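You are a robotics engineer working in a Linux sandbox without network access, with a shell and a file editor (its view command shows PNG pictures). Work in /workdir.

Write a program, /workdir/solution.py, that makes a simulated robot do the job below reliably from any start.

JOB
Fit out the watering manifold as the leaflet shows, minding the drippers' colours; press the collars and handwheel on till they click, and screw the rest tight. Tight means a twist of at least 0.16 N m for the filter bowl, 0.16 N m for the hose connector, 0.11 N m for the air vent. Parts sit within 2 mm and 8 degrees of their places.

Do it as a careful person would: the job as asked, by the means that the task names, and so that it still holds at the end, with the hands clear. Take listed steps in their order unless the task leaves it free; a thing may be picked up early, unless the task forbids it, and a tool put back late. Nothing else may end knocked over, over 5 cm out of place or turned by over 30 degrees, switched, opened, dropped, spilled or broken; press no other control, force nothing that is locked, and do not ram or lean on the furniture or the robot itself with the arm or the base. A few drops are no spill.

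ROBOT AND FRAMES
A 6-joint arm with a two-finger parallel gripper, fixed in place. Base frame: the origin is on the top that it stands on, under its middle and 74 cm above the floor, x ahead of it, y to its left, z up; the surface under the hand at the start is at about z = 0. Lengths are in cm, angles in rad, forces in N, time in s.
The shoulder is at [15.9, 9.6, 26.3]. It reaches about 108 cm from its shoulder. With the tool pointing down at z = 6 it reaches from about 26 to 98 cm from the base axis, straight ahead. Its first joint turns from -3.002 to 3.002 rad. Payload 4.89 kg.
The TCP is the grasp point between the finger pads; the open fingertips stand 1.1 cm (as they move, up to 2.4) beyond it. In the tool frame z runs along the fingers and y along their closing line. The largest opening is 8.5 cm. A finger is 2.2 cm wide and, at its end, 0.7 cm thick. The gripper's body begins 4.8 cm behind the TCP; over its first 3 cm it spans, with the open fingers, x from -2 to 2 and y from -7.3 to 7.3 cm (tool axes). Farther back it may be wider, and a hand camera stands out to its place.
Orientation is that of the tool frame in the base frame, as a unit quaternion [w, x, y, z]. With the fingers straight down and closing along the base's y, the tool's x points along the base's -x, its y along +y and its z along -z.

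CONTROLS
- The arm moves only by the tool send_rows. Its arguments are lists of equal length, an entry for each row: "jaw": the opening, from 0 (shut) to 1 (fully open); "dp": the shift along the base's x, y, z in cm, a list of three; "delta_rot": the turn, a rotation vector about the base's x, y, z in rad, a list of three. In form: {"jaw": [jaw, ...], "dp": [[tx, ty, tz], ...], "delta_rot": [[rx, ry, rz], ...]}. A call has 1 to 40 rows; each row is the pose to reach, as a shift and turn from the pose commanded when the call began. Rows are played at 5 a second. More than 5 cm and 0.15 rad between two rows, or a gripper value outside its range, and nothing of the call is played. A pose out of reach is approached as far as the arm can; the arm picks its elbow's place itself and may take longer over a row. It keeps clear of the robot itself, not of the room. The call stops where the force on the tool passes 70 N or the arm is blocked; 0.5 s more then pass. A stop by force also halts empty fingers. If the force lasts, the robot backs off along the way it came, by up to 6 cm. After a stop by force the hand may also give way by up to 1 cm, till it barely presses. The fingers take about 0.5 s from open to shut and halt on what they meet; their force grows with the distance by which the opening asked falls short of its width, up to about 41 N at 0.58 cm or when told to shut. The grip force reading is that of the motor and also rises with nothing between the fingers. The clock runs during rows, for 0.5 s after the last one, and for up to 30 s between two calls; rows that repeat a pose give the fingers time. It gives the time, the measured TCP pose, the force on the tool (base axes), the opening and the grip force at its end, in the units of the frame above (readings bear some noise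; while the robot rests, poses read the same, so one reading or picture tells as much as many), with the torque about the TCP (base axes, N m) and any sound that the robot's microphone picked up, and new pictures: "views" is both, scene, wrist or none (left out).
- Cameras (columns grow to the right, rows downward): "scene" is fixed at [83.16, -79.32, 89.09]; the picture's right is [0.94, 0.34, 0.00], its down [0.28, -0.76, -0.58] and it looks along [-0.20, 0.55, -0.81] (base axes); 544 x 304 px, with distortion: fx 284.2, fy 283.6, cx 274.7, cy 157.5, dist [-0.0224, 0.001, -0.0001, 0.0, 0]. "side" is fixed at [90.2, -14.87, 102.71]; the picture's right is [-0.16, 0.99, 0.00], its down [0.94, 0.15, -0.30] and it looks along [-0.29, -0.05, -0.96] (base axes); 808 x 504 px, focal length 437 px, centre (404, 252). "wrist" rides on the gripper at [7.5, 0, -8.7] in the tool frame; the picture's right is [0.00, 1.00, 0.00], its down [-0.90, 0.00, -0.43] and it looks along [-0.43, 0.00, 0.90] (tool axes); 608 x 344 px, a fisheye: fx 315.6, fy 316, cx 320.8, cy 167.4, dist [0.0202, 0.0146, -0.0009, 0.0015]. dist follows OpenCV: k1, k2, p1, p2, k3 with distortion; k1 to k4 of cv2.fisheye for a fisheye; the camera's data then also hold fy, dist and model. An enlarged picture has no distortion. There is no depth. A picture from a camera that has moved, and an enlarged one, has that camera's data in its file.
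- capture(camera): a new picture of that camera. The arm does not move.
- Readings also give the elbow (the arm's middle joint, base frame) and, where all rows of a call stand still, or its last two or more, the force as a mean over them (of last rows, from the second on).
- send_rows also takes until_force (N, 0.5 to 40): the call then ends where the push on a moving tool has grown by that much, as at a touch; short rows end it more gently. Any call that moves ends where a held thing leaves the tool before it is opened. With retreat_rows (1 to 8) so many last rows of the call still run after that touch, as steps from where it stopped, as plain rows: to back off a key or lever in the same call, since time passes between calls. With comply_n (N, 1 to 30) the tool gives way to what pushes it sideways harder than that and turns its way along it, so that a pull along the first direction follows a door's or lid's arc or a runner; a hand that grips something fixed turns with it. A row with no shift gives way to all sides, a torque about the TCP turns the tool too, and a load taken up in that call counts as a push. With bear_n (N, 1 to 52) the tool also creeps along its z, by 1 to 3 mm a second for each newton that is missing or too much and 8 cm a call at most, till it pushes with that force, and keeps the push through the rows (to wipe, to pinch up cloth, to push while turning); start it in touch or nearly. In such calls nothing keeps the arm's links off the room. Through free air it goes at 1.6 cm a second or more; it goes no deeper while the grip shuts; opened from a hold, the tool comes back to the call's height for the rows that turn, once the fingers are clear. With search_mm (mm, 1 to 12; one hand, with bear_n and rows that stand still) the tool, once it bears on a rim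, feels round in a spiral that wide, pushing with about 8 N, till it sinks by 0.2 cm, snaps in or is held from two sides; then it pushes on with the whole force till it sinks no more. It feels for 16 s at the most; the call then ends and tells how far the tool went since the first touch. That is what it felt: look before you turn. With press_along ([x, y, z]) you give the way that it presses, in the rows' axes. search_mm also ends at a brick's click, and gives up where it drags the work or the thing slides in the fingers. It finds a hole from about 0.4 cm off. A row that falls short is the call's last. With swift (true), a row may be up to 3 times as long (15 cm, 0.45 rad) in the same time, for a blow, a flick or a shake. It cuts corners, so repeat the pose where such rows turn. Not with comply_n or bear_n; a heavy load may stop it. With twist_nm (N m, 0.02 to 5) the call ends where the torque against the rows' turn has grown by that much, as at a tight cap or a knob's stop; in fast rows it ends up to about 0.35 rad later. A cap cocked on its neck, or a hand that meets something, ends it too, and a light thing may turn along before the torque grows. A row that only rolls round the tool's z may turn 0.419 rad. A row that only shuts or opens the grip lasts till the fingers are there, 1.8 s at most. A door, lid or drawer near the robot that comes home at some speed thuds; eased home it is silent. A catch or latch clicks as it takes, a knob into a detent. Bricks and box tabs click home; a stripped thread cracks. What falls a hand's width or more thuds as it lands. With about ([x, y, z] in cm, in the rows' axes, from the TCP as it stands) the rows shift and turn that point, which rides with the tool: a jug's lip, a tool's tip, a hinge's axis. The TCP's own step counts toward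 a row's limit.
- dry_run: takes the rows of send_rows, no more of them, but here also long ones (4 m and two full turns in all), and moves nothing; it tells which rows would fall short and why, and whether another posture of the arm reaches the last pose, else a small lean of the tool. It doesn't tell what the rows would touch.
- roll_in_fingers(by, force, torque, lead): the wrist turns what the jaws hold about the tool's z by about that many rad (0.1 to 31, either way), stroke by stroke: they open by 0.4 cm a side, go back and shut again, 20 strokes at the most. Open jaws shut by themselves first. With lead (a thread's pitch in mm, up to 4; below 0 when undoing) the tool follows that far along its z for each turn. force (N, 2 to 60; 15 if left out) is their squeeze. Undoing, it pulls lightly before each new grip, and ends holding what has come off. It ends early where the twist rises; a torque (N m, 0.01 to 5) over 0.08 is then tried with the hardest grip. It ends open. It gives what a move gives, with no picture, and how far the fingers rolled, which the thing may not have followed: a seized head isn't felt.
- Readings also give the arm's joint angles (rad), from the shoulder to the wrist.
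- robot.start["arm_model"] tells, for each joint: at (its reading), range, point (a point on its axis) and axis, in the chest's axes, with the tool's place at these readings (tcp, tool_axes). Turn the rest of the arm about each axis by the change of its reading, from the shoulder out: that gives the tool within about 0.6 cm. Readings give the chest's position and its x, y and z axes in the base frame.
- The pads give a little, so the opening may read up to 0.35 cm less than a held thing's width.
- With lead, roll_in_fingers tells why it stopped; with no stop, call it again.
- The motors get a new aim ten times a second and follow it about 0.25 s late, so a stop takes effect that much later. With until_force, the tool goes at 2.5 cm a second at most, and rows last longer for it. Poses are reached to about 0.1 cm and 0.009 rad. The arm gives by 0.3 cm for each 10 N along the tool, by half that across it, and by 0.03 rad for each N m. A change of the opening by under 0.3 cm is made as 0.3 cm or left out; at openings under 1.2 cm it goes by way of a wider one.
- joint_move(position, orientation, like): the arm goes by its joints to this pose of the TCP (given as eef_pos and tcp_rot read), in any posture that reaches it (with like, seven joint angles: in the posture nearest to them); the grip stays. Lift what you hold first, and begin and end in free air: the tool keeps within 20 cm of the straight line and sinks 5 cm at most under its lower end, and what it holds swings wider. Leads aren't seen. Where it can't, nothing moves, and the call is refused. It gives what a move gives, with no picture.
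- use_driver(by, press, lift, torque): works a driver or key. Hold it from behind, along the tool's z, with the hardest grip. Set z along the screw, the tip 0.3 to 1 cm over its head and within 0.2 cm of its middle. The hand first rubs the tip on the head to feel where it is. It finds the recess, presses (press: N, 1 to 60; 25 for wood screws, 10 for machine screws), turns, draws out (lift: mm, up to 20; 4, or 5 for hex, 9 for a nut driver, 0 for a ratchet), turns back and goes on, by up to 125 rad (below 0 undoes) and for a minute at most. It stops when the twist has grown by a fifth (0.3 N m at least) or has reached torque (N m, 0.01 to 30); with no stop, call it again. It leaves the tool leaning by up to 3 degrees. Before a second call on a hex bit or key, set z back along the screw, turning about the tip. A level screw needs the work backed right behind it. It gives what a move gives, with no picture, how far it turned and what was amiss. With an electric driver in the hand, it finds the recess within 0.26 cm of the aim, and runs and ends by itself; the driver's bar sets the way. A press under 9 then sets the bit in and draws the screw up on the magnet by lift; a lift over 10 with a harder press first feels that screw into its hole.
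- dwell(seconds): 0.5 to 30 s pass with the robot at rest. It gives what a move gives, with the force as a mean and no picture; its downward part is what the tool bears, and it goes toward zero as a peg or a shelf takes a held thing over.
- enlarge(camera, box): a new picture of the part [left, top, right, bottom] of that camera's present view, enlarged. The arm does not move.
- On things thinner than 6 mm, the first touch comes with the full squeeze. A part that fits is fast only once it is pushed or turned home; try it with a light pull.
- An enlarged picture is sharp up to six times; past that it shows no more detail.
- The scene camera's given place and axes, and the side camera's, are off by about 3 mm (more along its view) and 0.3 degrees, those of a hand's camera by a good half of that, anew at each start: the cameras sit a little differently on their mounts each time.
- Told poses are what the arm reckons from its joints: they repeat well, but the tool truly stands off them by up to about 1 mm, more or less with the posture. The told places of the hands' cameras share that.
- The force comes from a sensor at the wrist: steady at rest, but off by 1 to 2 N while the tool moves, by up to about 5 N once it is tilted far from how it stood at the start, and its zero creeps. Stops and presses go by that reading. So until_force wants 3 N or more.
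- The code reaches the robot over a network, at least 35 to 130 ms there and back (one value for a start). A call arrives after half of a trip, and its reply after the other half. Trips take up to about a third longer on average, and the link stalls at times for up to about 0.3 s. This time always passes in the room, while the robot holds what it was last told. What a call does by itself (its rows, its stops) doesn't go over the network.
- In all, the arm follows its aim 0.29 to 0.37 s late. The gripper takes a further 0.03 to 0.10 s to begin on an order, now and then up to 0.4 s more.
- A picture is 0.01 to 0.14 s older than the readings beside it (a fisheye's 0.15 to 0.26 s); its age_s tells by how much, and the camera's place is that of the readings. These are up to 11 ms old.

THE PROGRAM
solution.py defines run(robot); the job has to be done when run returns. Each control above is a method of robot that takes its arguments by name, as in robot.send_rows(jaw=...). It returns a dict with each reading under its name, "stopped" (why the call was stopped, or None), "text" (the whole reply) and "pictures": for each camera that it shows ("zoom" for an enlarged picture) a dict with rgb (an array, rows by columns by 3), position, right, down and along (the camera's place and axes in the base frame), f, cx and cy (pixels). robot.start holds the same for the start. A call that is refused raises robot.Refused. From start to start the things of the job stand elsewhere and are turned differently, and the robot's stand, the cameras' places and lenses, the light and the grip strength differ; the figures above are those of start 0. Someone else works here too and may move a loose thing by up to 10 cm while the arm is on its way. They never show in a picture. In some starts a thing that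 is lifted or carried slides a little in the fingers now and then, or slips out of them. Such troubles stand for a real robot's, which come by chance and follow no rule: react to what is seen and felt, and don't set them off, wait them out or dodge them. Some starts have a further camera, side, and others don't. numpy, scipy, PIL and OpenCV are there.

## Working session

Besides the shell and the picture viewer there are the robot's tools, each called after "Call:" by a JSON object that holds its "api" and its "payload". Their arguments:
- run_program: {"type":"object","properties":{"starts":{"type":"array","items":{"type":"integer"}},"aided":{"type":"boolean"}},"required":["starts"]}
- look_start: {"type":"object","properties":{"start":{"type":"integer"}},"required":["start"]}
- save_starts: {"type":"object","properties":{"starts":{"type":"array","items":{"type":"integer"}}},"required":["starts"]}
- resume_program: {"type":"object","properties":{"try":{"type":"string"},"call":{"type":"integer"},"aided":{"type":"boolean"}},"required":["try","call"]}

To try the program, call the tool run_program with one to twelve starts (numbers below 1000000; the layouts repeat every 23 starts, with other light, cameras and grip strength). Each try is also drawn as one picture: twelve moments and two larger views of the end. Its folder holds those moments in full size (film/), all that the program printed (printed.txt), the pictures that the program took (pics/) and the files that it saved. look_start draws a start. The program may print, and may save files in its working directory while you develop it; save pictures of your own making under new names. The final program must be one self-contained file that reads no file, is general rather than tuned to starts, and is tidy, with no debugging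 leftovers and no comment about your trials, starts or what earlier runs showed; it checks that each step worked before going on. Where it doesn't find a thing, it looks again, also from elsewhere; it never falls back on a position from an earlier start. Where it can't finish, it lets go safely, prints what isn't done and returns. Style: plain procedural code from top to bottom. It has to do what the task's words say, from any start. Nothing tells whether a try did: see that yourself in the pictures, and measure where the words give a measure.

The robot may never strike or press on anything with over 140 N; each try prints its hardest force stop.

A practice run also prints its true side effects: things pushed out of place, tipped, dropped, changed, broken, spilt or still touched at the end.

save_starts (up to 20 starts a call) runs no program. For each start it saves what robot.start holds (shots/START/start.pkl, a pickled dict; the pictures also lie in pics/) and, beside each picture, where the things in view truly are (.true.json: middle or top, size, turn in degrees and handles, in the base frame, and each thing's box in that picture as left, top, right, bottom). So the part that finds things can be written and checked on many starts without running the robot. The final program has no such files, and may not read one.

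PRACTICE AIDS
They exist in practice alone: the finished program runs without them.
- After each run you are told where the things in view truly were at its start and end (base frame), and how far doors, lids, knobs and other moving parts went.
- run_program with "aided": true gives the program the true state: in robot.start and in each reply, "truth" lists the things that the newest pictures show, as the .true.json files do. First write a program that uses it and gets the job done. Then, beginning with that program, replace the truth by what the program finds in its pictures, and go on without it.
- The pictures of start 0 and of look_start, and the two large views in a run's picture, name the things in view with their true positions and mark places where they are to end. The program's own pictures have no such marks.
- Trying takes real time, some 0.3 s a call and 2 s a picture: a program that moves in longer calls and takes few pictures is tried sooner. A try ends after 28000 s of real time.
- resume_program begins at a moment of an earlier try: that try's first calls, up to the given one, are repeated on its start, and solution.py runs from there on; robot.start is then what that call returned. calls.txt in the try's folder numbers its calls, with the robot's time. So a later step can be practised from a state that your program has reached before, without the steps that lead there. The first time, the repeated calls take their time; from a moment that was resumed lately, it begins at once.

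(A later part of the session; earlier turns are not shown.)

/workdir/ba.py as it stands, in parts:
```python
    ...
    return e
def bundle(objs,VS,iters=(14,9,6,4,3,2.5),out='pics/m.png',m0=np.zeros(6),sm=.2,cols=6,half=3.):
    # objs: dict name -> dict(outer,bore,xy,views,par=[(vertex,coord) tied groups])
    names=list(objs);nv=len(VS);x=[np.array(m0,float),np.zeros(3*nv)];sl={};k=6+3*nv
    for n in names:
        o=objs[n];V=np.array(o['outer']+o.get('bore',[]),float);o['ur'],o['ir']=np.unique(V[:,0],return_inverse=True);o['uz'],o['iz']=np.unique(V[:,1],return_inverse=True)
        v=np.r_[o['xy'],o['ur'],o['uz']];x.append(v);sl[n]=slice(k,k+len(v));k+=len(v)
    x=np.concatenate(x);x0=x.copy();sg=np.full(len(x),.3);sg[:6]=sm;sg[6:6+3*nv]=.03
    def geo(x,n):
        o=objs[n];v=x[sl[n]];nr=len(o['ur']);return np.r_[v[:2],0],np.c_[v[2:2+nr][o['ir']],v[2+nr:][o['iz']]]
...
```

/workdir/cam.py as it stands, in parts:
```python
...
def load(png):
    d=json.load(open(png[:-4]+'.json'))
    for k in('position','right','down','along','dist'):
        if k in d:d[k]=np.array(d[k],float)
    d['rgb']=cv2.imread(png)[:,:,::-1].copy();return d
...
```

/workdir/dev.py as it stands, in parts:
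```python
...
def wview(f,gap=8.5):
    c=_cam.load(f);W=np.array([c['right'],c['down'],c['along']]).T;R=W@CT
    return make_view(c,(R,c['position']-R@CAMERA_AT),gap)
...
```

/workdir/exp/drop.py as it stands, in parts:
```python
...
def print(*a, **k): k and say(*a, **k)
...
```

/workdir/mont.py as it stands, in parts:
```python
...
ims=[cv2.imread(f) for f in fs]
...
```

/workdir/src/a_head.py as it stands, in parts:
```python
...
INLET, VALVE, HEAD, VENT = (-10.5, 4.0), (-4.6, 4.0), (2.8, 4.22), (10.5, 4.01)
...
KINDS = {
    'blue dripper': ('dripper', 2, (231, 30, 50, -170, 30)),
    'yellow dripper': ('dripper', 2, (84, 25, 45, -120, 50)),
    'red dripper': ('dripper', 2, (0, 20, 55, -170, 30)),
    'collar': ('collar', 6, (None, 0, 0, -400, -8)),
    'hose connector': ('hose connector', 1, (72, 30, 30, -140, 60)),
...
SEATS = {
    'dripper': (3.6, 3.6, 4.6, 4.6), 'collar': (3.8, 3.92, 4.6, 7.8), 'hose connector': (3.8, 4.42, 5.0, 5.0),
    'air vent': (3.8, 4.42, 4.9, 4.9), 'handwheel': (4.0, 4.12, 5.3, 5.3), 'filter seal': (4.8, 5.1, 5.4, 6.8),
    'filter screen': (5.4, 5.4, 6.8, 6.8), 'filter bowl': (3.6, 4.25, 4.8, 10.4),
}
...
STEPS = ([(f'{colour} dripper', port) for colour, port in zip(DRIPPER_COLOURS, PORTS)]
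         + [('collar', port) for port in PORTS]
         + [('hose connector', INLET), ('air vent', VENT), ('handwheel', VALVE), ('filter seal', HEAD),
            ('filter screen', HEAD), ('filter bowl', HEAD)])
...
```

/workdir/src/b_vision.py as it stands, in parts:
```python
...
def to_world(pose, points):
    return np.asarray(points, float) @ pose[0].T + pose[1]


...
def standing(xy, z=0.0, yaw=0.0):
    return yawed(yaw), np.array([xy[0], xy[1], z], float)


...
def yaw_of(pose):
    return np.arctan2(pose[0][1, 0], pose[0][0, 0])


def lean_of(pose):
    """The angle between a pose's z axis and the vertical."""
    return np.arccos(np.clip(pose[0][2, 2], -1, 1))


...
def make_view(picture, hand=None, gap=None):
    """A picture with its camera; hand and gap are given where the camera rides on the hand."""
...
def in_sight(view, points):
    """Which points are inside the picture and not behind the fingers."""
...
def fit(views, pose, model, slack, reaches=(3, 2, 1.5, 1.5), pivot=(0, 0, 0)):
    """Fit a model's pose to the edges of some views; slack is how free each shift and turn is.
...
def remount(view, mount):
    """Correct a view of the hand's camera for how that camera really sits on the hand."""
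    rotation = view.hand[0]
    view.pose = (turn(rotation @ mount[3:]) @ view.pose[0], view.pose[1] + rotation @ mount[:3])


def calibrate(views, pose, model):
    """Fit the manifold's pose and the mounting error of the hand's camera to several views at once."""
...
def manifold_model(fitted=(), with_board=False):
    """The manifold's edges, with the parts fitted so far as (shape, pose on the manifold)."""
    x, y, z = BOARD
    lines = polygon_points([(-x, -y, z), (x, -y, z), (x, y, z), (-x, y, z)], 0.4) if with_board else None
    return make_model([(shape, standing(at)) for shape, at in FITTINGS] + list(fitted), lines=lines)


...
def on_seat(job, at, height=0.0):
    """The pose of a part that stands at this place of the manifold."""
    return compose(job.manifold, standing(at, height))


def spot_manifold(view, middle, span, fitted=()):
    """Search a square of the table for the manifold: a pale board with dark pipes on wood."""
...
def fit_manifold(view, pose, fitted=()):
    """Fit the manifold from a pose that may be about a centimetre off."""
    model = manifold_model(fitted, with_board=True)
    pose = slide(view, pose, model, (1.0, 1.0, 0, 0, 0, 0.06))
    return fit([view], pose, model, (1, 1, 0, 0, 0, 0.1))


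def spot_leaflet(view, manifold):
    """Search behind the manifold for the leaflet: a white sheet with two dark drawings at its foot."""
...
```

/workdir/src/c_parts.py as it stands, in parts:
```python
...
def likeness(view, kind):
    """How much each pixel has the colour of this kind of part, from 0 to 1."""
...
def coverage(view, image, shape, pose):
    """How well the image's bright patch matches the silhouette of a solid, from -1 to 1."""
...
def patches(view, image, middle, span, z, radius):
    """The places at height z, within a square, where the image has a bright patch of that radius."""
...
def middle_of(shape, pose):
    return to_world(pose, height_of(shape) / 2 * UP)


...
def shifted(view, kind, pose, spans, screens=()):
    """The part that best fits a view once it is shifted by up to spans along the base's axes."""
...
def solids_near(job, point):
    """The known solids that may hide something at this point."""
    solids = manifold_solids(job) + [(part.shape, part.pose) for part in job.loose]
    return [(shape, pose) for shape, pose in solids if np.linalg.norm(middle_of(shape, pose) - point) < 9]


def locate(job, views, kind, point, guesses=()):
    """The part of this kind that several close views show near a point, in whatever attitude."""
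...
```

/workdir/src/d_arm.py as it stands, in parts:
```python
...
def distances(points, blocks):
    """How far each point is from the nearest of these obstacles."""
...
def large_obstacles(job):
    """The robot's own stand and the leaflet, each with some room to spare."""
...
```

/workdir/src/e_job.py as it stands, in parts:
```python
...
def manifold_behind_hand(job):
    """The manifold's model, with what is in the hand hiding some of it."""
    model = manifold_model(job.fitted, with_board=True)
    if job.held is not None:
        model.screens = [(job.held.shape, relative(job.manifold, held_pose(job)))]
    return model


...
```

View /workdir/runs/050_start1047/film.png

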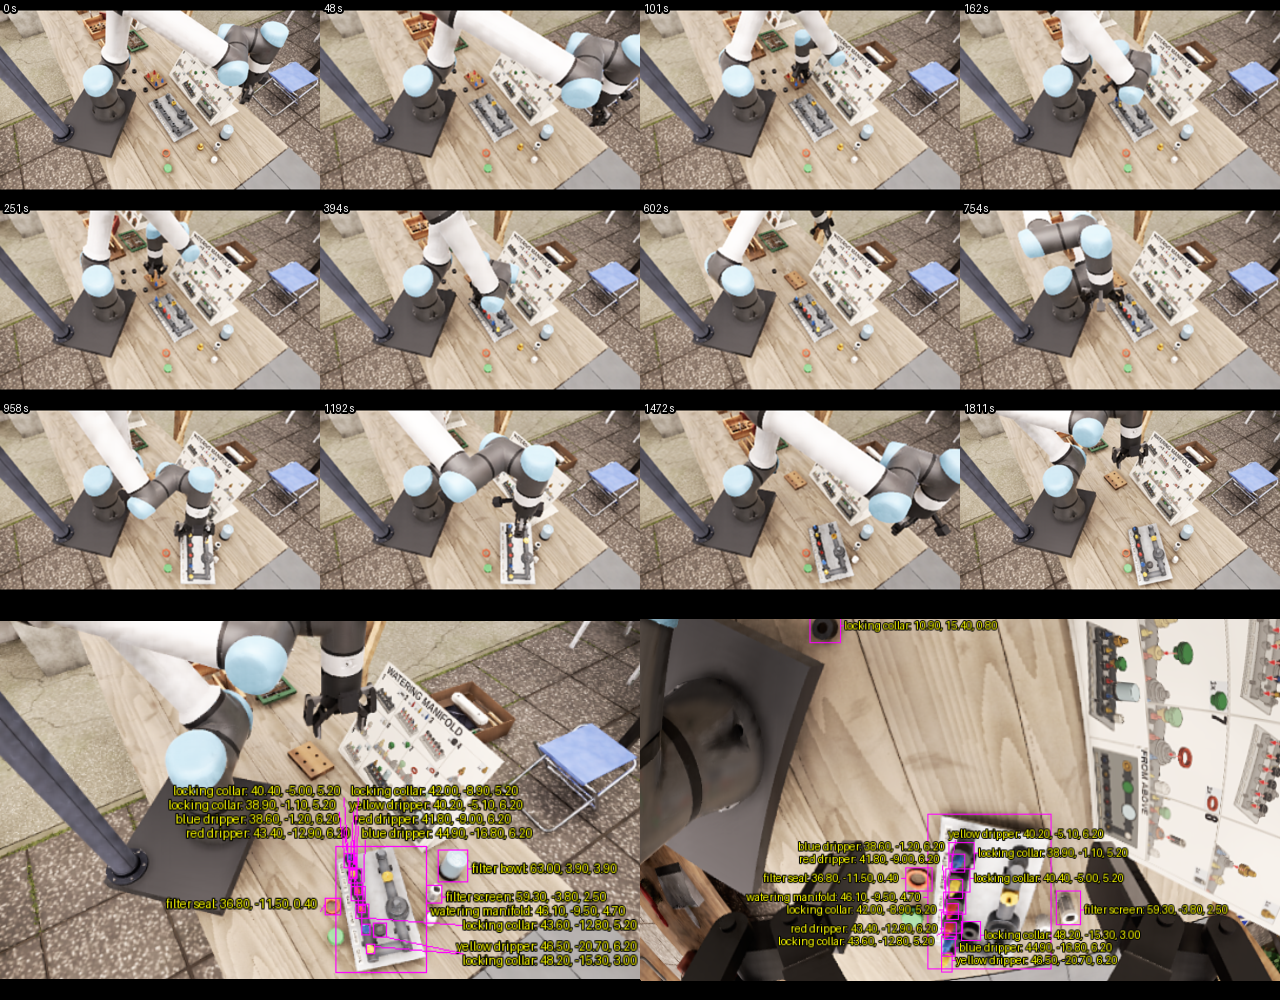

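```bash
cd /workdir && cat mont.py; awk '{print $1,$2,$4}' runs/050_start1047/calls.txt | python3 -c "
import sys
L=[l.split() for l in sys.stdin]
ab={'send_rows':'s','dry_run':'d','capture':'C','enlarge':'E','roll_in_fingers':'ROLL'}
print(' '.join((f'[{l[0]}@{l[1]}]' if l[2] in('capture','roll_in_fingers') else '')+ab.get(l[2],l[2]) for l in L[478:600]))
"
cat > mo.py <<'P'
import sys,glob,cv2,numpy as np
d=glob.glob('runs/'+sys.argv[1]+'*')[0]; cols=int(sys.argv[2]); ims=[]
for n in sys.argv[3:]:
    f=glob.glob(f'{d}/pics/{int(n):03d}_*.png')[0]; im=cv2.imread(f); h,w=im.shape[:2]
    k=min(480/w,340/h); im=cv2.resize(im,None,fx=k,fy=k,interpolation=cv2.INTER_AREA)
    c=np.zeros((340,480,3),np.uint8); c[:im.shape[0],:im.shape[1]]=im[:340,:480]
    cv2.putText(c,n,(5,22),0,0.7,(255,0,255),2); ims.append(c)
while len(ims)%cols: ims.append(ims[0]*0)
cv2.imwrite('pics/m.png',np.vstack([np.hstack(ims[i:i+cols]) for i in range(0,len(ims),cols)]))
P
python3 mo.py 050_start1047 4 380 388 399 405 554 555 562 563 567 571 576 584
```

```text
import sys,cv2,numpy as np
out=sys.argv[1];cols=int(sys.argv[2]);sc=float(sys.argv[3]);fs=sys.argv[4:]
ims=[cv2.imread(f) for f in fs]
h=max(i.shape[0] for i in ims);w=max(i.shape[1] for i in ims)
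L=[]
for f,i in zip(fs,ims):
    c=np.zeros((h,w,3),np.uint8);c[:i.shape[0],:i.shape[1]]=i
    c=cv2.resize(c,None,fx=sc,fy=sc,interpolation=cv2.INTER_CUBIC if sc>1 else cv2.INTER_AREA)
    cv2.putText(c,f.split('/')[-1][:-4],(3,14),0,0.45,(0,255,255),1);L.append(c)
while len(L)%cols:L.append(L[0]*0)
cv2.imwrite(out,np.vstack([np.hstack(L[i:i+cols]) for i in range(0,len(L),cols)]))
[479@782.3]C E d s s [484@791.9]C E d s [488@796.7]C E d s [492@819.4]C E d s [496@824.7]C E d s s [501@834.4]C E s s d s s [508@866.2]C E d s s [513@870.8]C E d s [517@876.7]C E d s s [522@886.6]C E s s d s s [529@922.0]C E s s s s s s s s s s s s s d s d s s s s s s s s s d s s [559@958.4]C E d s [563@963.9]C E d s s [568@973.6]C E d s [572@984.8]C E E E E E d s [580@1005.6]C E d s [584@1011.0]C E d s [588@1016.5]C E d s [592@1025.3]C E d s s [597@1035.0]C E d s
```

View /workdir/pics/m.png

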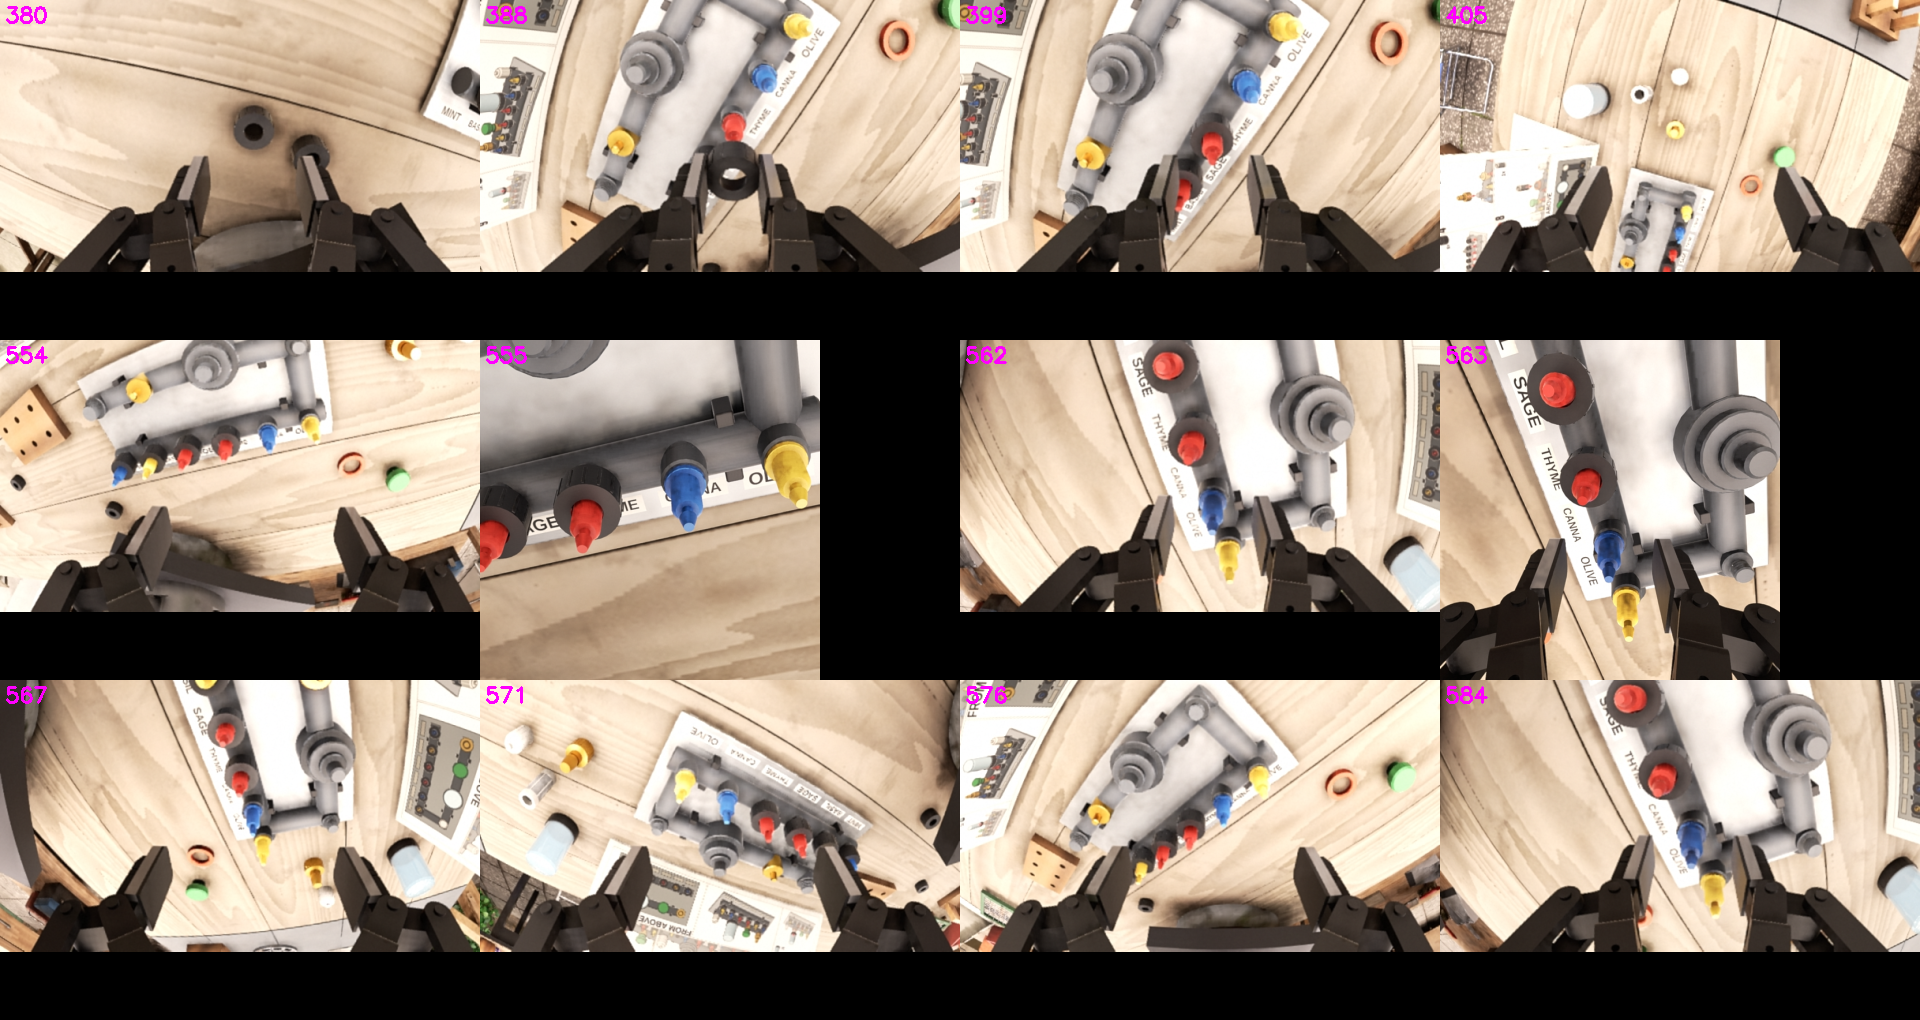

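```bash
cd /workdir && python3 mo.py 050_start1054 4 633 646 647 651 655 659 663 670; sed -n 580,592p runs/050_start1054/calls.txt; grep -B1 roll runs/050_start1054/calls.txt runs/050_start1053/calls.txt runs/050_start1056/calls.txt
```

```text
580 987.4 s enlarge
581 989.3 s send_rows
582 994.0 s send_rows
583 995.2 s send_rows
584 996.4 s send_rows
585 997.5 s send_rows
586 999.8 s send_rows
587 1067.6 s roll_in_fingers
588 1093.4 s roll_in_fingers
589 1095.0 s send_rows
590 1097.4 s send_rows
591 1097.5 s capture
592 1097.8 s enlarge
runs/050_start1054/calls.txt-434 631.8 s send_rows
runs/050_start1054/calls.txt:435 703.3 s roll_in_fingers
--
runs/050_start1054/calls.txt-460 736.2 s send_rows
runs/050_start1054/calls.txt:461 798.6 s roll_in_fingers
runs/050_start1054/calls.txt:462 823.2 s roll_in_fingers
--
runs/050_start1054/calls.txt-586 999.8 s send_rows
runs/050_start1054/calls.txt:587 1067.6 s roll_in_fingers
runs/050_start1054/calls.txt:588 1093.4 s roll_in_fingers
--
runs/050_start1053/calls.txt-422 631.1 s send_rows
runs/050_start1053/calls.txt:423 702.3 s roll_in_fingers
--
runs/050_start1053/calls.txt-453 741.2 s send_rows
runs/050_start1053/calls.txt:454 805.1 s roll_in_fingers
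runs/050_start1053/calls.txt:455 826.9 s roll_in_fingers
--
runs/050_start1053/calls.txt-577 990.1 s send_rows
runs/050_start1053/calls.txt:578 1067.3 s roll_in_fingers
--
runs/050_start1056/calls.txt-439 650.6 s send_rows
runs/050_start1056/calls.txt:440 716.8 s roll_in_fingers
runs/050_start1056/calls.txt:441 738.0 s roll_in_fingers
--
runs/050_start1056/calls.txt-465 768.5 s send_rows
runs/050_start1056/calls.txt:466 849.3 s roll_in_fingers
--
runs/050_start1056/calls.txt-580 1002.1 s send_rows
runs/050_start1056/calls.txt:581 1069.3 s roll_in_fingers
runs/050_start1056/calls.txt:582 1091.0 s roll_in_fingers
```

View /workdir/pics/m.png

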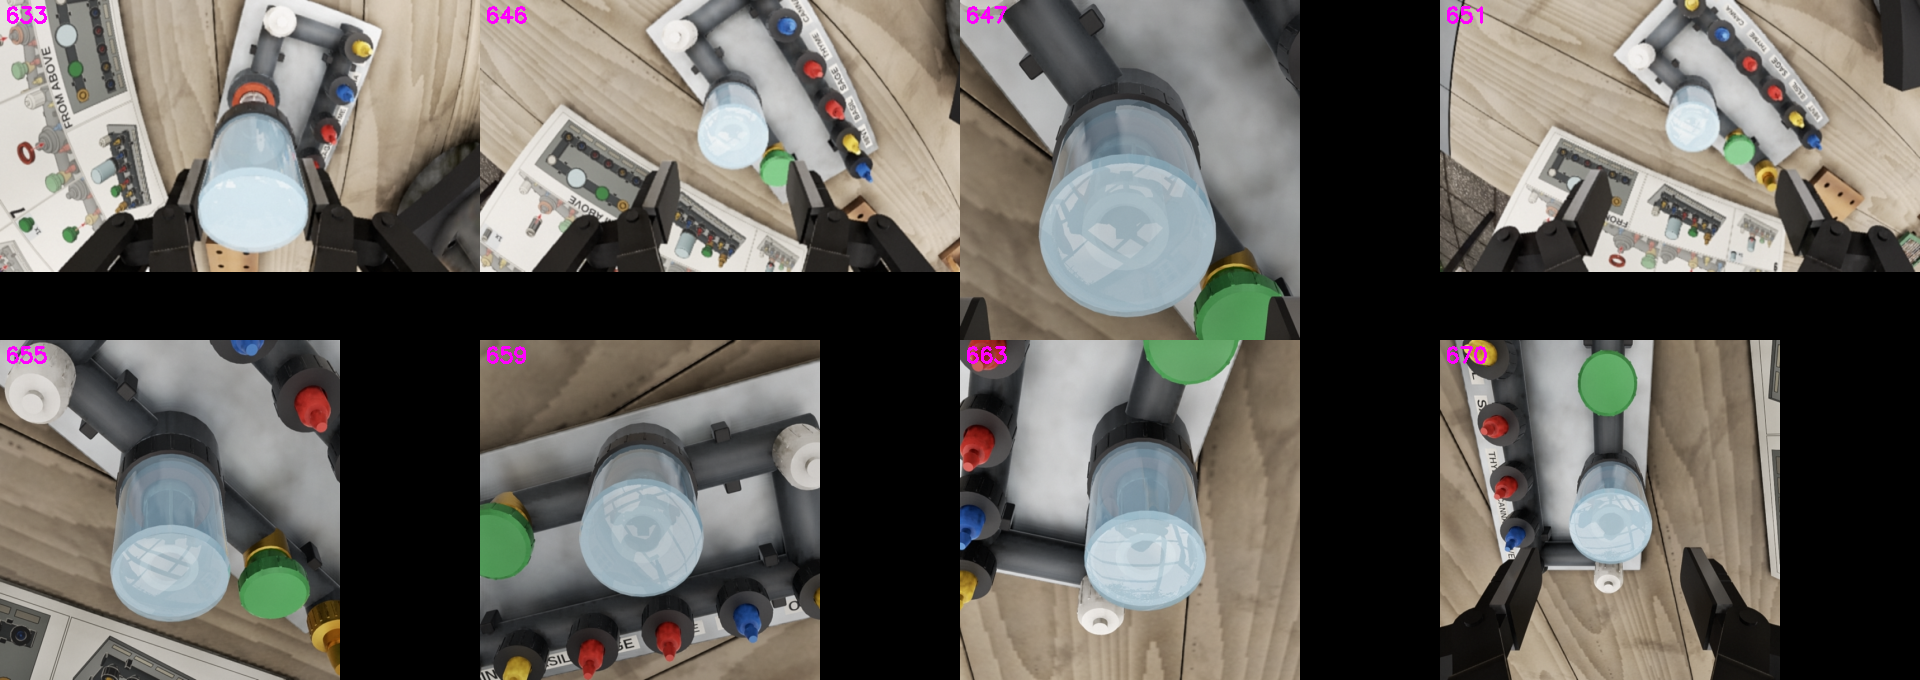

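```bash
cd /workdir && cat cam.py devextra.py | head -70; cat runs/050_start1054/pics/647_zoom.json; echo; cat > t32.py <<'P'
from dev import *
def setup(run):
    d=glob.glob(f'runs/{run}*')[0]
    ws=sorted(glob.glob(d+'/pics/*_wrist.png'),key=lambda f:int(f.split('/')[-1].split('_')[0]))
    job=Record(mount=np.zeros(6),rack=[],spots=[],loose=[],wanted={k:KINDS[k][1] for k in KINDS},held=None,fitted=[],lost=None,failed=[],d=d)
    v=make_view(load(d+'/pics/000_scene.png')); pose,q=spot_manifold(v,(45,0),60)
    v=wview(ws[1]); job.manifold,q=spot_manifold(v,pose[1],30); job.leaflet=spot_leaflet(v,job.manifold)
    views=[wview(f) for f in ws[2:6]]
    job.manifold,job.mount=calibrate(views,fit_manifold(views[1],job.manifold)[0],manifold_model())
    print(job.manifold[1],np.degrees(yaw_of(job.manifold)),job.mount)
    return job
def W(job,n,gap=8.5):
    v=wview(f'{job.d}/pics/{n:03d}_wrist.png',gap); remount(v,job.mount); return v
def Z(job,n,wide):
    v=make_view(load(f'{job.d}/pics/{n:03d}_zoom.png'),wide.hand,wide.gap); remount(v,job.mount); v.wood=wide.wood; return v
def fitted(job,n):
    job.fitted=[(KINDS[k][0],standing(at,SEATS[KINDS[k][0]][0])) for k,at in STEPS[:n]]
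if __name__=='__main__':
    job=setup('050_start1054'); fitted(job,17); at=HEAD; kind=shape='filter bowl'
    for n,g in ((613,3.3),(633,4.7),(646,5.66),(651,8.5),(654,8.5),(658,8.5),(662,8.5)):
        v=W(job,n,g); p,q=fit([v],job.manifold,manifold_behind_hand(job),(.3,.3,0,0,0,.01),pivot=at+(0,))
        p2,q2=fit_manifold(v,job.manifold,job.fitted)
        p3,q3=spot_manifold(v,job.manifold[1],14,job.fitted)
        print(n,*[(to_world(a,at+(0,))[:2].round(2).tolist(),round(float(np.degrees(yaw_of(a))),1),round(b,2)) for a,b in((p,q),(p2,q2),(p3,q3))])
        if n==646:
            home=on_seat(job,at,3.6); part=shifted(Z(job,647,v),kind,home,(.06,.06,1),solids_near(job,middle_of(shape,home)));print(part.pose[1]-home[1],part.merit)
    views=[Z(job,n+1,W(job,n)) for n in (654,658,662)]
    part=locate(job,views,kind,middle_of(shape,home)); print(part.pose[1],lean_of(part.pose),part.merit)
P
python3 t32.py
```

```text
import numpy as np,cv2,json,pickle,glob
def load(png):
    d=json.load(open(png[:-4]+'.json'))
    for k in('position','right','down','along','dist'):
        if k in d:d[k]=np.array(d[k],float)
    d['rgb']=cv2.imread(png)[:,:,::-1].copy();return d
def project(c,P):
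    P=np.asarray(P,float);q=(P-c['position'])@np.array([c['right'],c['down'],c['along']]).T
    z=np.maximum(q[...,2],1e-3);x=q[...,0]/z;y=q[...,1]/z
    m=c.get('model')
    if m=='fisheye':
        k=c['dist'];r=np.hypot(x,y)+1e-12;t=np.arctan(r);t2=t*t
        s=t*(1+t2*(k[0]+t2*(k[1]+t2*(k[2]+t2*k[3]))))/r;x=x*s;y=y*s
    elif 'dist' in c:
        k=c['dist'];r2=x*x+y*y;s=1+r2*(k[0]+r2*(k[1]+r2*k[4]))
        x,y=x*s+2*k[2]*x*y+k[3]*(r2+2*x*x),y*s+k[2]*(r2+2*y*y)+2*k[3]*x*y
    return np.stack([c['f']*x+c['cx'],c.get('fy',c['f'])*y+c['cy']],-1)
def ray(c,uv):
    uv=np.asarray(uv,float).reshape(-1,1,2);K=np.array([[c['f'],0,c['cx']],[0,c.get('fy',c['f']),c['cy']],[0,0,1]])
    if c.get('model')=='fisheye': n=cv2.fisheye.undistortPoints(uv,K,np.array(c['dist'],float))
    else: n=cv2.undistortPoints(uv,K,np.array(c.get('dist',[0,0,0,0,0]),float))
    n=n.reshape(-1,2);d=n[:,:1]*c['right']+n[:,1:]*c['down']+c['along']
    return d/np.linalg.norm(d,axis=1)[:,None]
def onz(c,uv,z):
    d=ray(c,uv);return c['position']+d*((z-c['position'][2])/d[:,2])[:,None]
def tri(obs):
    A=np.zeros((3,3));b=np.zeros(3)
    for c,uv in obs:
        d=ray(c,uv)[0];M=np.eye(3)-np.outer(d,d);A+=M;b+=M@c['position']
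    p=np.linalg.solve(A,b);return p,[np.round(project(c,p)-uv,1) for c,uv in obs]
def things(s):
    th={}
    for f in glob.glob(f'/workdir/shots/{s}/pics/*.true.json'):
        for t in json.load(open(f))['things']: th[(t['name'],tuple(t['centre']))]=t
    return list(th.values())
def start(s): return pickle.load(open(f'/workdir/shots/{s}/start.pkl','rb'))
def rays(view, pixels):
    flat = ((np.asarray(pixels, float) - view.centre) / view.focal).reshape(-1, 1, 2)
    undistort = cv2.fisheye.undistortPoints if view.fisheye else cv2.undistortPoints
    flat = undistort(flat, np.eye(3), view.dist).reshape(-1, 2)
    return unit(np.c_[flat, np.ones(len(flat))] @ view.pose[0].T)


def on_plane(view, pixels, z):
    """Where the rays through these pixels come down to the height z."""
    along = rays(view, pixels)
    return view.pose[1] + along * ((z - view.pose[1][2]) / np.minimum(along[:, 2:], -0.05))


{"position": [37.35, 3.55, 25.83], "right": [-0.9962, 0.0865, 0.0078], "down": [0.0813, 0.8983, 0.4317], "along": [0.0304, 0.4307, -0.902], "f": 1103.7, "cx": 299.1, "cy": 400.7, "age_s": 0.201}
[32.669 11.052  0.   ] -61.483244948070066 [ 0.061 -0.087  0.147  0.    -0.001  0.001]
613 ([37.79, 10.55], -61.7, 0.61) ([37.79, 10.55], -61.7, 0.61) ([37.78, 10.55], -61.7, 0.61)
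633 ([37.78, 10.57], -61.7, 0.35) ([37.78, 10.57], -61.7, 0.35) ([41.76, 3.15], -61.8, 0.34)
646 ([37.75, 10.57], -61.9, 0.22) ([37.99, 11.06], -60.1, 0.49) ([23.47, 19.39], 119.9, 0.2)
[ 0.054 -0.032  0.84 ] 0.3883038149198089
651 ([37.76, 10.59], -61.8, 0.22) ([37.99, 11.04], -60.0, 0.49) ([37.99, 11.04], -60.0, 0.49)
654 ([37.75, 10.67], -61.6, 0.25) ([37.95, 11.03], -60.0, 0.48) ([37.95, 11.03], -60.0, 0.48)
658 ([37.83, 10.74], -61.7, 0.27) ([38.0, 11.05], -60.1, 0.49) ([38.0, 11.05], -60.1, 0.49)
662 ([37.69, 10.66], -62.0, 0.16) ([38.01, 11.01], -60.1, 0.48) ([38.01, 11.01], -60.1, 0.48)
[37.932 10.96   3.892] 0.031548582746895495 0.5447661921244021
```

```bash
cd /workdir && cat > t33.py <<'P'
from t32 import *
job=setup('050_start1047')
true=np.array([(-1.2,33.5),(2,26.2),(8.3,19.6),(5.5,36.2),(16.8,23),(10.9,15.4)])
def show(n,v):
    out=[]
    for t in true:
        m=np.r_[t,0.8]
        if not in_sight(v,m[None])[0]: out.append('    --     ');continue
        im=likeness(v,'collar'); p=shifted(v,'collar',standing(t),(.6,.6,0))
        pl=patches(v,im,m,4,0.96,1.41); hit=len(pl) and np.linalg.norm(pl[:,:2]-t,axis=1).min()<1.2
        hid=distances(np.linspace(m,v.pose[1],60),large_obstacles(job)).min()<=0
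        out.append(f"{p.merit:.2f}/{coverage(v,im,'collar',p.pose):.2f}{'P' if hit else '-'}{'h' if hid else ' '}")
    print(n,v.wood.round(),*out)
import re
fs=sorted(glob.glob(job.d+'/pics/*.png'),key=lambda f:int(f.split('/')[-1].split('_')[0]))
for f in fs:
    n=int(f.split('/')[-1].split('_')[0])
    if not (21<=n<=70 or 280<=n<=292 or 318<=n<=319 or 345<=n<=352 or 380<=n<=381 or 405<=n<=412 or 442<=n<=447): continue
    if 'wrist' in f: w=W(job,n); show(f'{n}w',w)
    else: show(f'{n}z',Z(job,n,w))
P
python3 t33.py; python3 mo.py 050_start1047 4 29 30 31 35 38 408 409 445
```

```text
[35.245  9.233 -0.   ] -46.06532655646161 [ 0.059 -0.066 -0.19   0.002  0.     0.   ]
21w [562. 553. 544.]     --          --          --          --          --          --     
22z [562. 553. 544.]     --          --          --          --          --          --     
24z [562. 553. 544.]     --          --          --          --          --          --     
29w [558. 549. 538.] 0.63/0.14-  0.72/0.09-  0.62/0.04-  0.78/0.16-  0.63/0.06-  0.62/0.09P 
30z [558. 549. 538.]     --          --          --          --      0.65/0.10-      --     
31z [558. 549. 538.]     --      0.68/0.00-  0.69/0.11-      --      0.67/0.10-  0.71/0.13- 
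35w [557. 548. 537.] 0.69/0.14-  0.61/0.11-  0.59/0.07-  0.67/0.14-  0.61/0.07-  0.58/0.06- 
38w [561. 552. 542.] 0.64/0.13P      --      0.58/0.05-  0.71/0.09P  0.60/0.04-  0.53/0.03- 
39z [561. 552. 542.] 0.74/0.14P      --      0.66/0.04-  0.88/0.13-      --          --     
44w [557. 549. 541.]     --          --          --          --          --          --     
45z [557. 549. 541.]     --          --          --          --          --          --     
48w [556. 547. 537.]     --          --          --          --          --      0.75/0.00- 
52w [554. 544. 533.]     --      0.63/0.06-  0.58/0.03-h     --          --      0.44/0.03-h
53z [554. 544. 533.]     --      0.72/0.13P  0.69/0.09-h     --          --      0.40/0.07-h
57w [553. 544. 532.]     --          --      0.62/0.07P      --          --      0.64/0.04- 
58z [553. 544. 532.]     --          --      0.69/0.14-      --          --      0.77/0.15- 
62w [562. 554. 544.] 0.58/0.10-  0.61/0.05-  0.61/0.05-  0.57/0.07-  0.54/0.07-  0.57/0.02- 
66w [557. 547. 538.]     --          --          --          --          --          --     
284w [558. 550. 541.]     --          --          --          --          --          --     
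285z [558. 550. 541.]     --          --          --          --          --          --     
289w [556. 547. 536.] 0.72/0.21-  0.69/0.23-      --      0.72/0.19-      --          --     
290z [556. 547. 536.] 0.78/0.23-  0.80/0.24-      --      0.79/0.18P      --          --     
318w [554. 541. 524.] 0.11/0.02-  0.70/0.30P  0.64/0.21P      --      0.75/0.37P      --     
319z [554. 541. 524.] 0.03/0.00-  0.84/0.30P  0.67/0.19P      --      0.86/0.37P      --     
345w [555. 546. 534.] 0.11/0.00-  0.75/0.25P  0.70/0.14-      --      0.08/0.00-  0.47/0.04- 
346z [555. 546. 534.]     --      0.83/0.26P  0.80/0.16-      --      0.05/0.00-  0.53/0.05- 
351w [556. 547. 535.] 0.15/0.00-  0.65/0.15P  0.24/0.03-      --      0.07/0.00-      --     
352z [556. 547. 535.] 0.08/0.00-  0.75/0.15-  0.28/0.04-      --          --          --     
380w [557. 547. 536.] 0.11/0.00-  0.05/0.00-  0.63/0.15-      --      0.07/0.00-  0.47/0.05- 
381z [557. 547. 536.]     --      0.04/0.00-  0.76/0.17-      --      0.08/0.00-  0.56/0.07- 
405w [562. 554. 543.]     --          --          --          --          --          --     
408w [552. 541. 529.] 0.14/0.00-  0.06/0.00-  0.06/0.00-  0.80/0.20-  0.14/0.00-  0.72/0.16P 
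409z [552. 541. 529.]     --          --      0.04/0.00-      --      0.02/0.00-  0.76/0.26P 
410z [552. 541. 529.]     --          --          --          --          --          --     
411z [552. 541. 529.]     --          --          --          --          --          --     
412z [552. 541. 529.]     --          --          --          --          --          --     
442w [556. 547. 536.] 0.20/0.00-  0.11/0.00-  0.07/0.00-  0.61/0.09-  0.12/0.00-  0.61/0.07- 
445w [559. 550. 540.]     --          --          --          --      0.08/0.00-  0.71/0.12P 
446z [559. 550. 540.]     --          --          --          --          --          --     
447z [559. 550. 540.]     --          --          --          --          --          --     
```

View /workdir/pics/m.png

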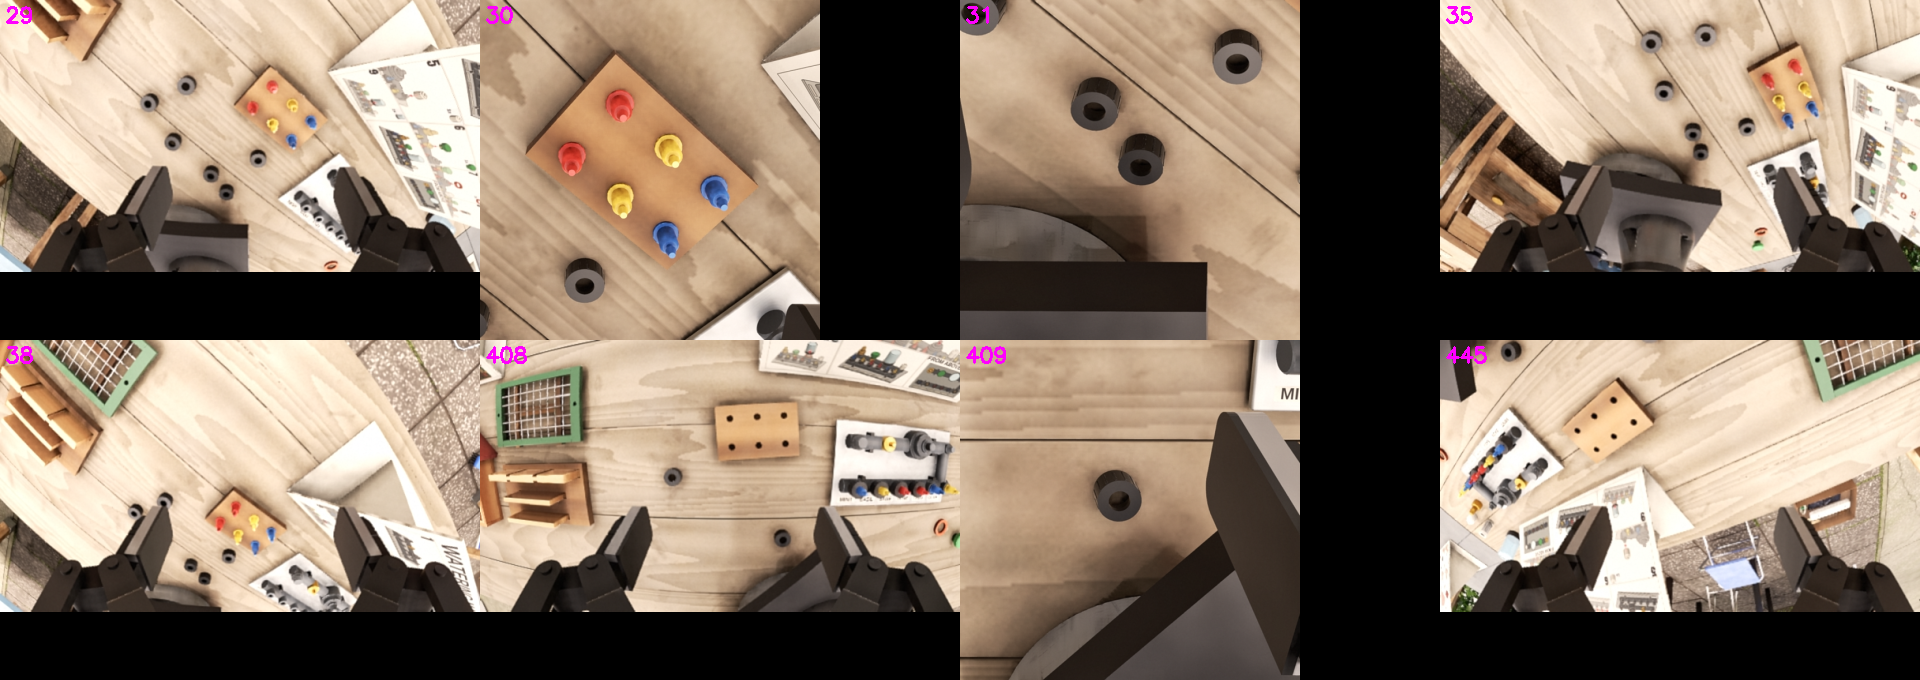

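Call:
{"api": "save_starts", "payload": {"starts": [20010,20011,20012,20013,20014,20015,20016,20017,20018,20019,20020,20021,20022,20023,20024,20025,20026,20027,20028,20029]}}

```text
shots/20010: start.pkl, pics/000_scene.true.json, pics/000_wrist.true.json, pics/000_side.true.json
shots/20011: start.pkl, pics/000_scene.true.json, pics/000_wrist.true.json, pics/000_side.true.json
shots/20012: start.pkl, pics/000_scene.true.json, pics/000_wrist.true.json, pics/000_side.true.json
shots/20013: start.pkl, pics/000_scene.true.json, pics/000_wrist.true.json, pics/000_side.true.json
shots/20014: start.pkl, pics/000_scene.true.json, pics/000_wrist.true.json, pics/000_side.true.json
shots/20015: start.pkl, pics/000_scene.true.json, pics/000_wrist.true.json, pics/000_side.true.json
shots/20016: start.pkl, pics/000_scene.true.json, pics/000_wrist.true.json, pics/000_side.true.json
shots/20017: start.pkl, pics/000_scene.true.json, pics/000_wrist.true.json, pics/000_side.true.json
shots/20018: start.pkl, pics/000_scene.true.json, pics/000_wrist.true.json, pics/000_side.true.json
shots/20019: start.pkl, pics/000_scene.true.json, pics/000_wrist.true.json, pics/000_side.true.json
shots/20020: start.pkl, pics/000_scene.true.json, pics/000_wrist.true.json, pics/000_side.true.json
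shots/20021: start.pkl, pics/000_scene.true.json, pics/000_wrist.true.json, pics/000_side.true.json
shots/20022: start.pkl, pics/000_scene.true.json, pics/000_wrist.true.json, pics/000_side.true.json
shots/20023: start.pkl, pics/000_scene.true.json, pics/000_wrist.true.json, pics/000_side.true.json
shots/20024: start.pkl, pics/000_scene.true.json, pics/000_wrist.true.json, pics/000_side.true.json
shots/20025: start.pkl, pics/000_scene.true.json, pics/000_wrist.true.json, pics/000_side.true.json
shots/20026: start.pkl, pics/000_scene.true.json, pics/000_wrist.true.json, pics/000_side.true.json
shots/20027: start.pkl, pics/000_scene.true.json, pics/000_wrist.true.json, pics/000_side.true.json
shots/20028: start.pkl, pics/000_scene.true.json, pics/000_wrist.true.json, pics/000_side.true.json
shots/20029: start.pkl, pics/000_scene.true.json, pics/000_wrist.true.json, pics/000_side.true.json
```

```bash
cd /workdir; ls shots | tr '\n' ' '; ls shots/0 shots/0/pics; python3 - <<'P'
import json,glob,collections
for s in range(23):
    fs=glob.glob(f'/workdir/shots/{s}/pics/*wrist*.true.json')
    if not fs: print(s,'none');continue
    c=collections.Counter(t['name'].split()[-1] for t in json.load(open(fs[0]))['things']); print(s,dict(c))
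P
```

```text
0 1 10 11 12 13 14 15 16 17 18 19 2 20 20010 20011 20012 20013 20014 20015 20016 20017 20018 20019 20020 20021 20022 20023 20024 20025 20026 20027 20028 20029 21 22 3 4 5 6 7 8 9 shots/0:
pics
start.pkl

shots/0/pics:
000_scene.json
000_scene.png
000_scene.true.json
000_side.json
000_side.png
000_side.true.json
000_wrist.json
000_wrist.png
000_wrist.true.json
0 {'manifold': 1, 'dripper': 6, 'seal': 1, 'screen': 1, 'collar': 6, 'bowl': 1}
1 {'manifold': 1, 'dripper': 6, 'seal': 1, 'screen': 1, 'collar': 6, 'bowl': 1}
2 {'manifold': 1, 'dripper': 6, 'seal': 1, 'screen': 1, 'collar': 6, 'bowl': 1}
3 {'manifold': 1, 'dripper': 6, 'seal': 1, 'screen': 1, 'collar': 6, 'bowl': 1}
4 {'manifold': 1, 'dripper': 6, 'seal': 1, 'screen': 1, 'collar': 6, 'bowl': 1}
5 {'manifold': 1, 'dripper': 6, 'seal': 1, 'screen': 1, 'collar': 6, 'bowl': 1}
6 {'manifold': 1, 'dripper': 6, 'seal': 1, 'screen': 1, 'collar': 6, 'bowl': 1}
7 {'manifold': 1, 'dripper': 6, 'seal': 1, 'screen': 1, 'collar': 6, 'bowl': 1}
8 {'manifold': 1, 'dripper': 6, 'seal': 1, 'screen': 1, 'collar': 6, 'bowl': 1}
9 {'manifold': 1, 'dripper': 6, 'seal': 1, 'screen': 1, 'collar': 6, 'bowl': 1}
10 {'manifold': 1, 'dripper': 6, 'seal': 1, 'screen': 1, 'collar': 6, 'bowl': 1}
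11 {'manifold': 1, 'dripper': 6, 'seal': 1, 'screen': 1, 'collar': 6, 'bowl': 1}
12 {'manifold': 1, 'dripper': 6, 'seal': 1, 'screen': 1, 'collar': 6, 'bowl': 1}
13 {'manifold': 1, 'dripper': 6, 'seal': 1, 'screen': 1, 'collar': 6, 'bowl': 1}
14 {'manifold': 1, 'dripper': 6, 'seal': 1, 'screen': 1, 'collar': 6, 'bowl': 1}
15 {'manifold': 1, 'dripper': 6, 'seal': 1, 'screen': 1, 'collar': 6, 'bowl': 1}
16 {'manifold': 1, 'dripper': 6, 'seal': 1, 'screen': 1, 'collar': 6, 'bowl': 1}
17 {'manifold': 1, 'dripper': 6, 'seal': 1, 'screen': 1, 'collar': 6, 'bowl': 1}
18 {'manifold': 1, 'dripper': 6, 'seal': 1, 'screen': 1, 'collar': 6, 'bowl': 1}
19 {'manifold': 1, 'dripper': 6, 'seal': 1, 'screen': 1, 'collar': 6, 'bowl': 1}
20 {'manifold': 1, 'dripper': 6, 'seal': 1, 'screen': 1, 'collar': 6, 'bowl': 1}
21 {'manifold': 1, 'dripper': 6, 'seal': 1, 'screen': 1, 'collar': 6, 'bowl': 1}
22 {'manifold': 1, 'dripper': 6, 'seal': 1, 'screen': 1, 'collar': 6, 'bowl': 1}
```

Call:
{"api": "save_starts", "payload": {"starts": [20030,20031,20032,20033,20034,20035,20036,20037,20038,20039,20040,20041,20042,20043,20044,20045,20046,20047,20048,20049]}}

```text
shots/20030: start.pkl, pics/000_scene.true.json, pics/000_wrist.true.json, pics/000_side.true.json
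shots/20031: start.pkl, pics/000_scene.true.json, pics/000_wrist.true.json, pics/000_side.true.json
shots/20032: start.pkl, pics/000_scene.true.json, pics/000_wrist.true.json, pics/000_side.true.json
shots/20033: start.pkl, pics/000_scene.true.json, pics/000_wrist.true.json, pics/000_side.true.json
shots/20034: start.pkl, pics/000_scene.true.json, pics/000_wrist.true.json, pics/000_side.true.json
shots/20035: start.pkl, pics/000_scene.true.json, pics/000_wrist.true.json, pics/000_side.true.json
shots/20036: start.pkl, pics/000_scene.true.json, pics/000_wrist.true.json, pics/000_side.true.json
shots/20037: start.pkl, pics/000_scene.true.json, pics/000_wrist.true.json, pics/000_side.true.json
shots/20038: start.pkl, pics/000_scene.true.json, pics/000_wrist.true.json, pics/000_side.true.json
shots/20039: start.pkl, pics/000_scene.true.json, pics/000_wrist.true.json, pics/000_side.true.json
shots/20040: start.pkl, pics/000_scene.true.json, pics/000_wrist.true.json, pics/000_side.true.json
shots/20041: start.pkl, pics/000_scene.true.json, pics/000_wrist.true.json, pics/000_side.true.json
shots/20042: start.pkl, pics/000_scene.true.json, pics/000_wrist.true.json, pics/000_side.true.json
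shots/20043: start.pkl, pics/000_scene.true.json, pics/000_wrist.true.json, pics/000_side.true.json
shots/20044: start.pkl, pics/000_scene.true.json, pics/000_wrist.true.json, pics/000_side.true.json
shots/20045: start.pkl, pics/000_scene.true.json, pics/000_wrist.true.json, pics/000_side.true.json
shots/20046: start.pkl, pics/000_scene.true.json, pics/000_wrist.true.json, pics/000_side.true.json
shots/20047: start.pkl, pics/000_scene.true.json, pics/000_wrist.true.json, pics/000_side.true.json
shots/20048: start.pkl, pics/000_scene.true.json, pics/000_wrist.true.json, pics/000_side.true.json
shots/20049: start.pkl, pics/000_scene.true.json, pics/000_wrist.true.json, pics/000_side.true.json
```

Call:
{"api": "save_starts", "payload": {"starts": [20050,20051,20052,20053,20054,20055,20056,20057,20058,20059,20060,20061,20062,20063,20064,20065,20066,20067,20068,20069]}}

```text
shots/20050: start.pkl, pics/000_scene.true.json, pics/000_wrist.true.json, pics/000_side.true.json
shots/20051: start.pkl, pics/000_scene.true.json, pics/000_wrist.true.json, pics/000_side.true.json
shots/20052: start.pkl, pics/000_scene.true.json, pics/000_wrist.true.json, pics/000_side.true.json
shots/20053: start.pkl, pics/000_scene.true.json, pics/000_wrist.true.json, pics/000_side.true.json
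shots/20054: start.pkl, pics/000_scene.true.json, pics/000_wrist.true.json, pics/000_side.true.json
shots/20055: start.pkl, pics/000_scene.true.json, pics/000_wrist.true.json, pics/000_side.true.json
shots/20056: start.pkl, pics/000_scene.true.json, pics/000_wrist.true.json, pics/000_side.true.json
shots/20057: start.pkl, pics/000_scene.true.json, pics/000_wrist.true.json, pics/000_side.true.json
shots/20058: start.pkl, pics/000_scene.true.json, pics/000_wrist.true.json, pics/000_side.true.json
shots/20059: start.pkl, pics/000_scene.true.json, pics/000_wrist.true.json, pics/000_side.true.json
shots/20060: start.pkl, pics/000_scene.true.json, pics/000_wrist.true.json, pics/000_side.true.json
shots/20061: start.pkl, pics/000_scene.true.json, pics/000_wrist.true.json, pics/000_side.true.json
shots/20062: start.pkl, pics/000_scene.true.json, pics/000_wrist.true.json, pics/000_side.true.json
shots/20063: start.pkl, pics/000_scene.true.json, pics/000_wrist.true.json, pics/000_side.true.json
shots/20064: start.pkl, pics/000_scene.true.json, pics/000_wrist.true.json, pics/000_side.true.json
shots/20065: start.pkl, pics/000_scene.true.json, pics/000_wrist.true.json, pics/000_side.true.json
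shots/20066: start.pkl, pics/000_scene.true.json, pics/000_wrist.true.json, pics/000_side.true.json
start 20067: the simulator could not run this start; take another
shots/20068: start.pkl, pics/000_scene.true.json, pics/000_wrist.true.json, pics/000_side.true.json
shots/20069: start.pkl, pics/000_scene.true.json, pics/000_wrist.true.json, pics/000_side.true.json
```

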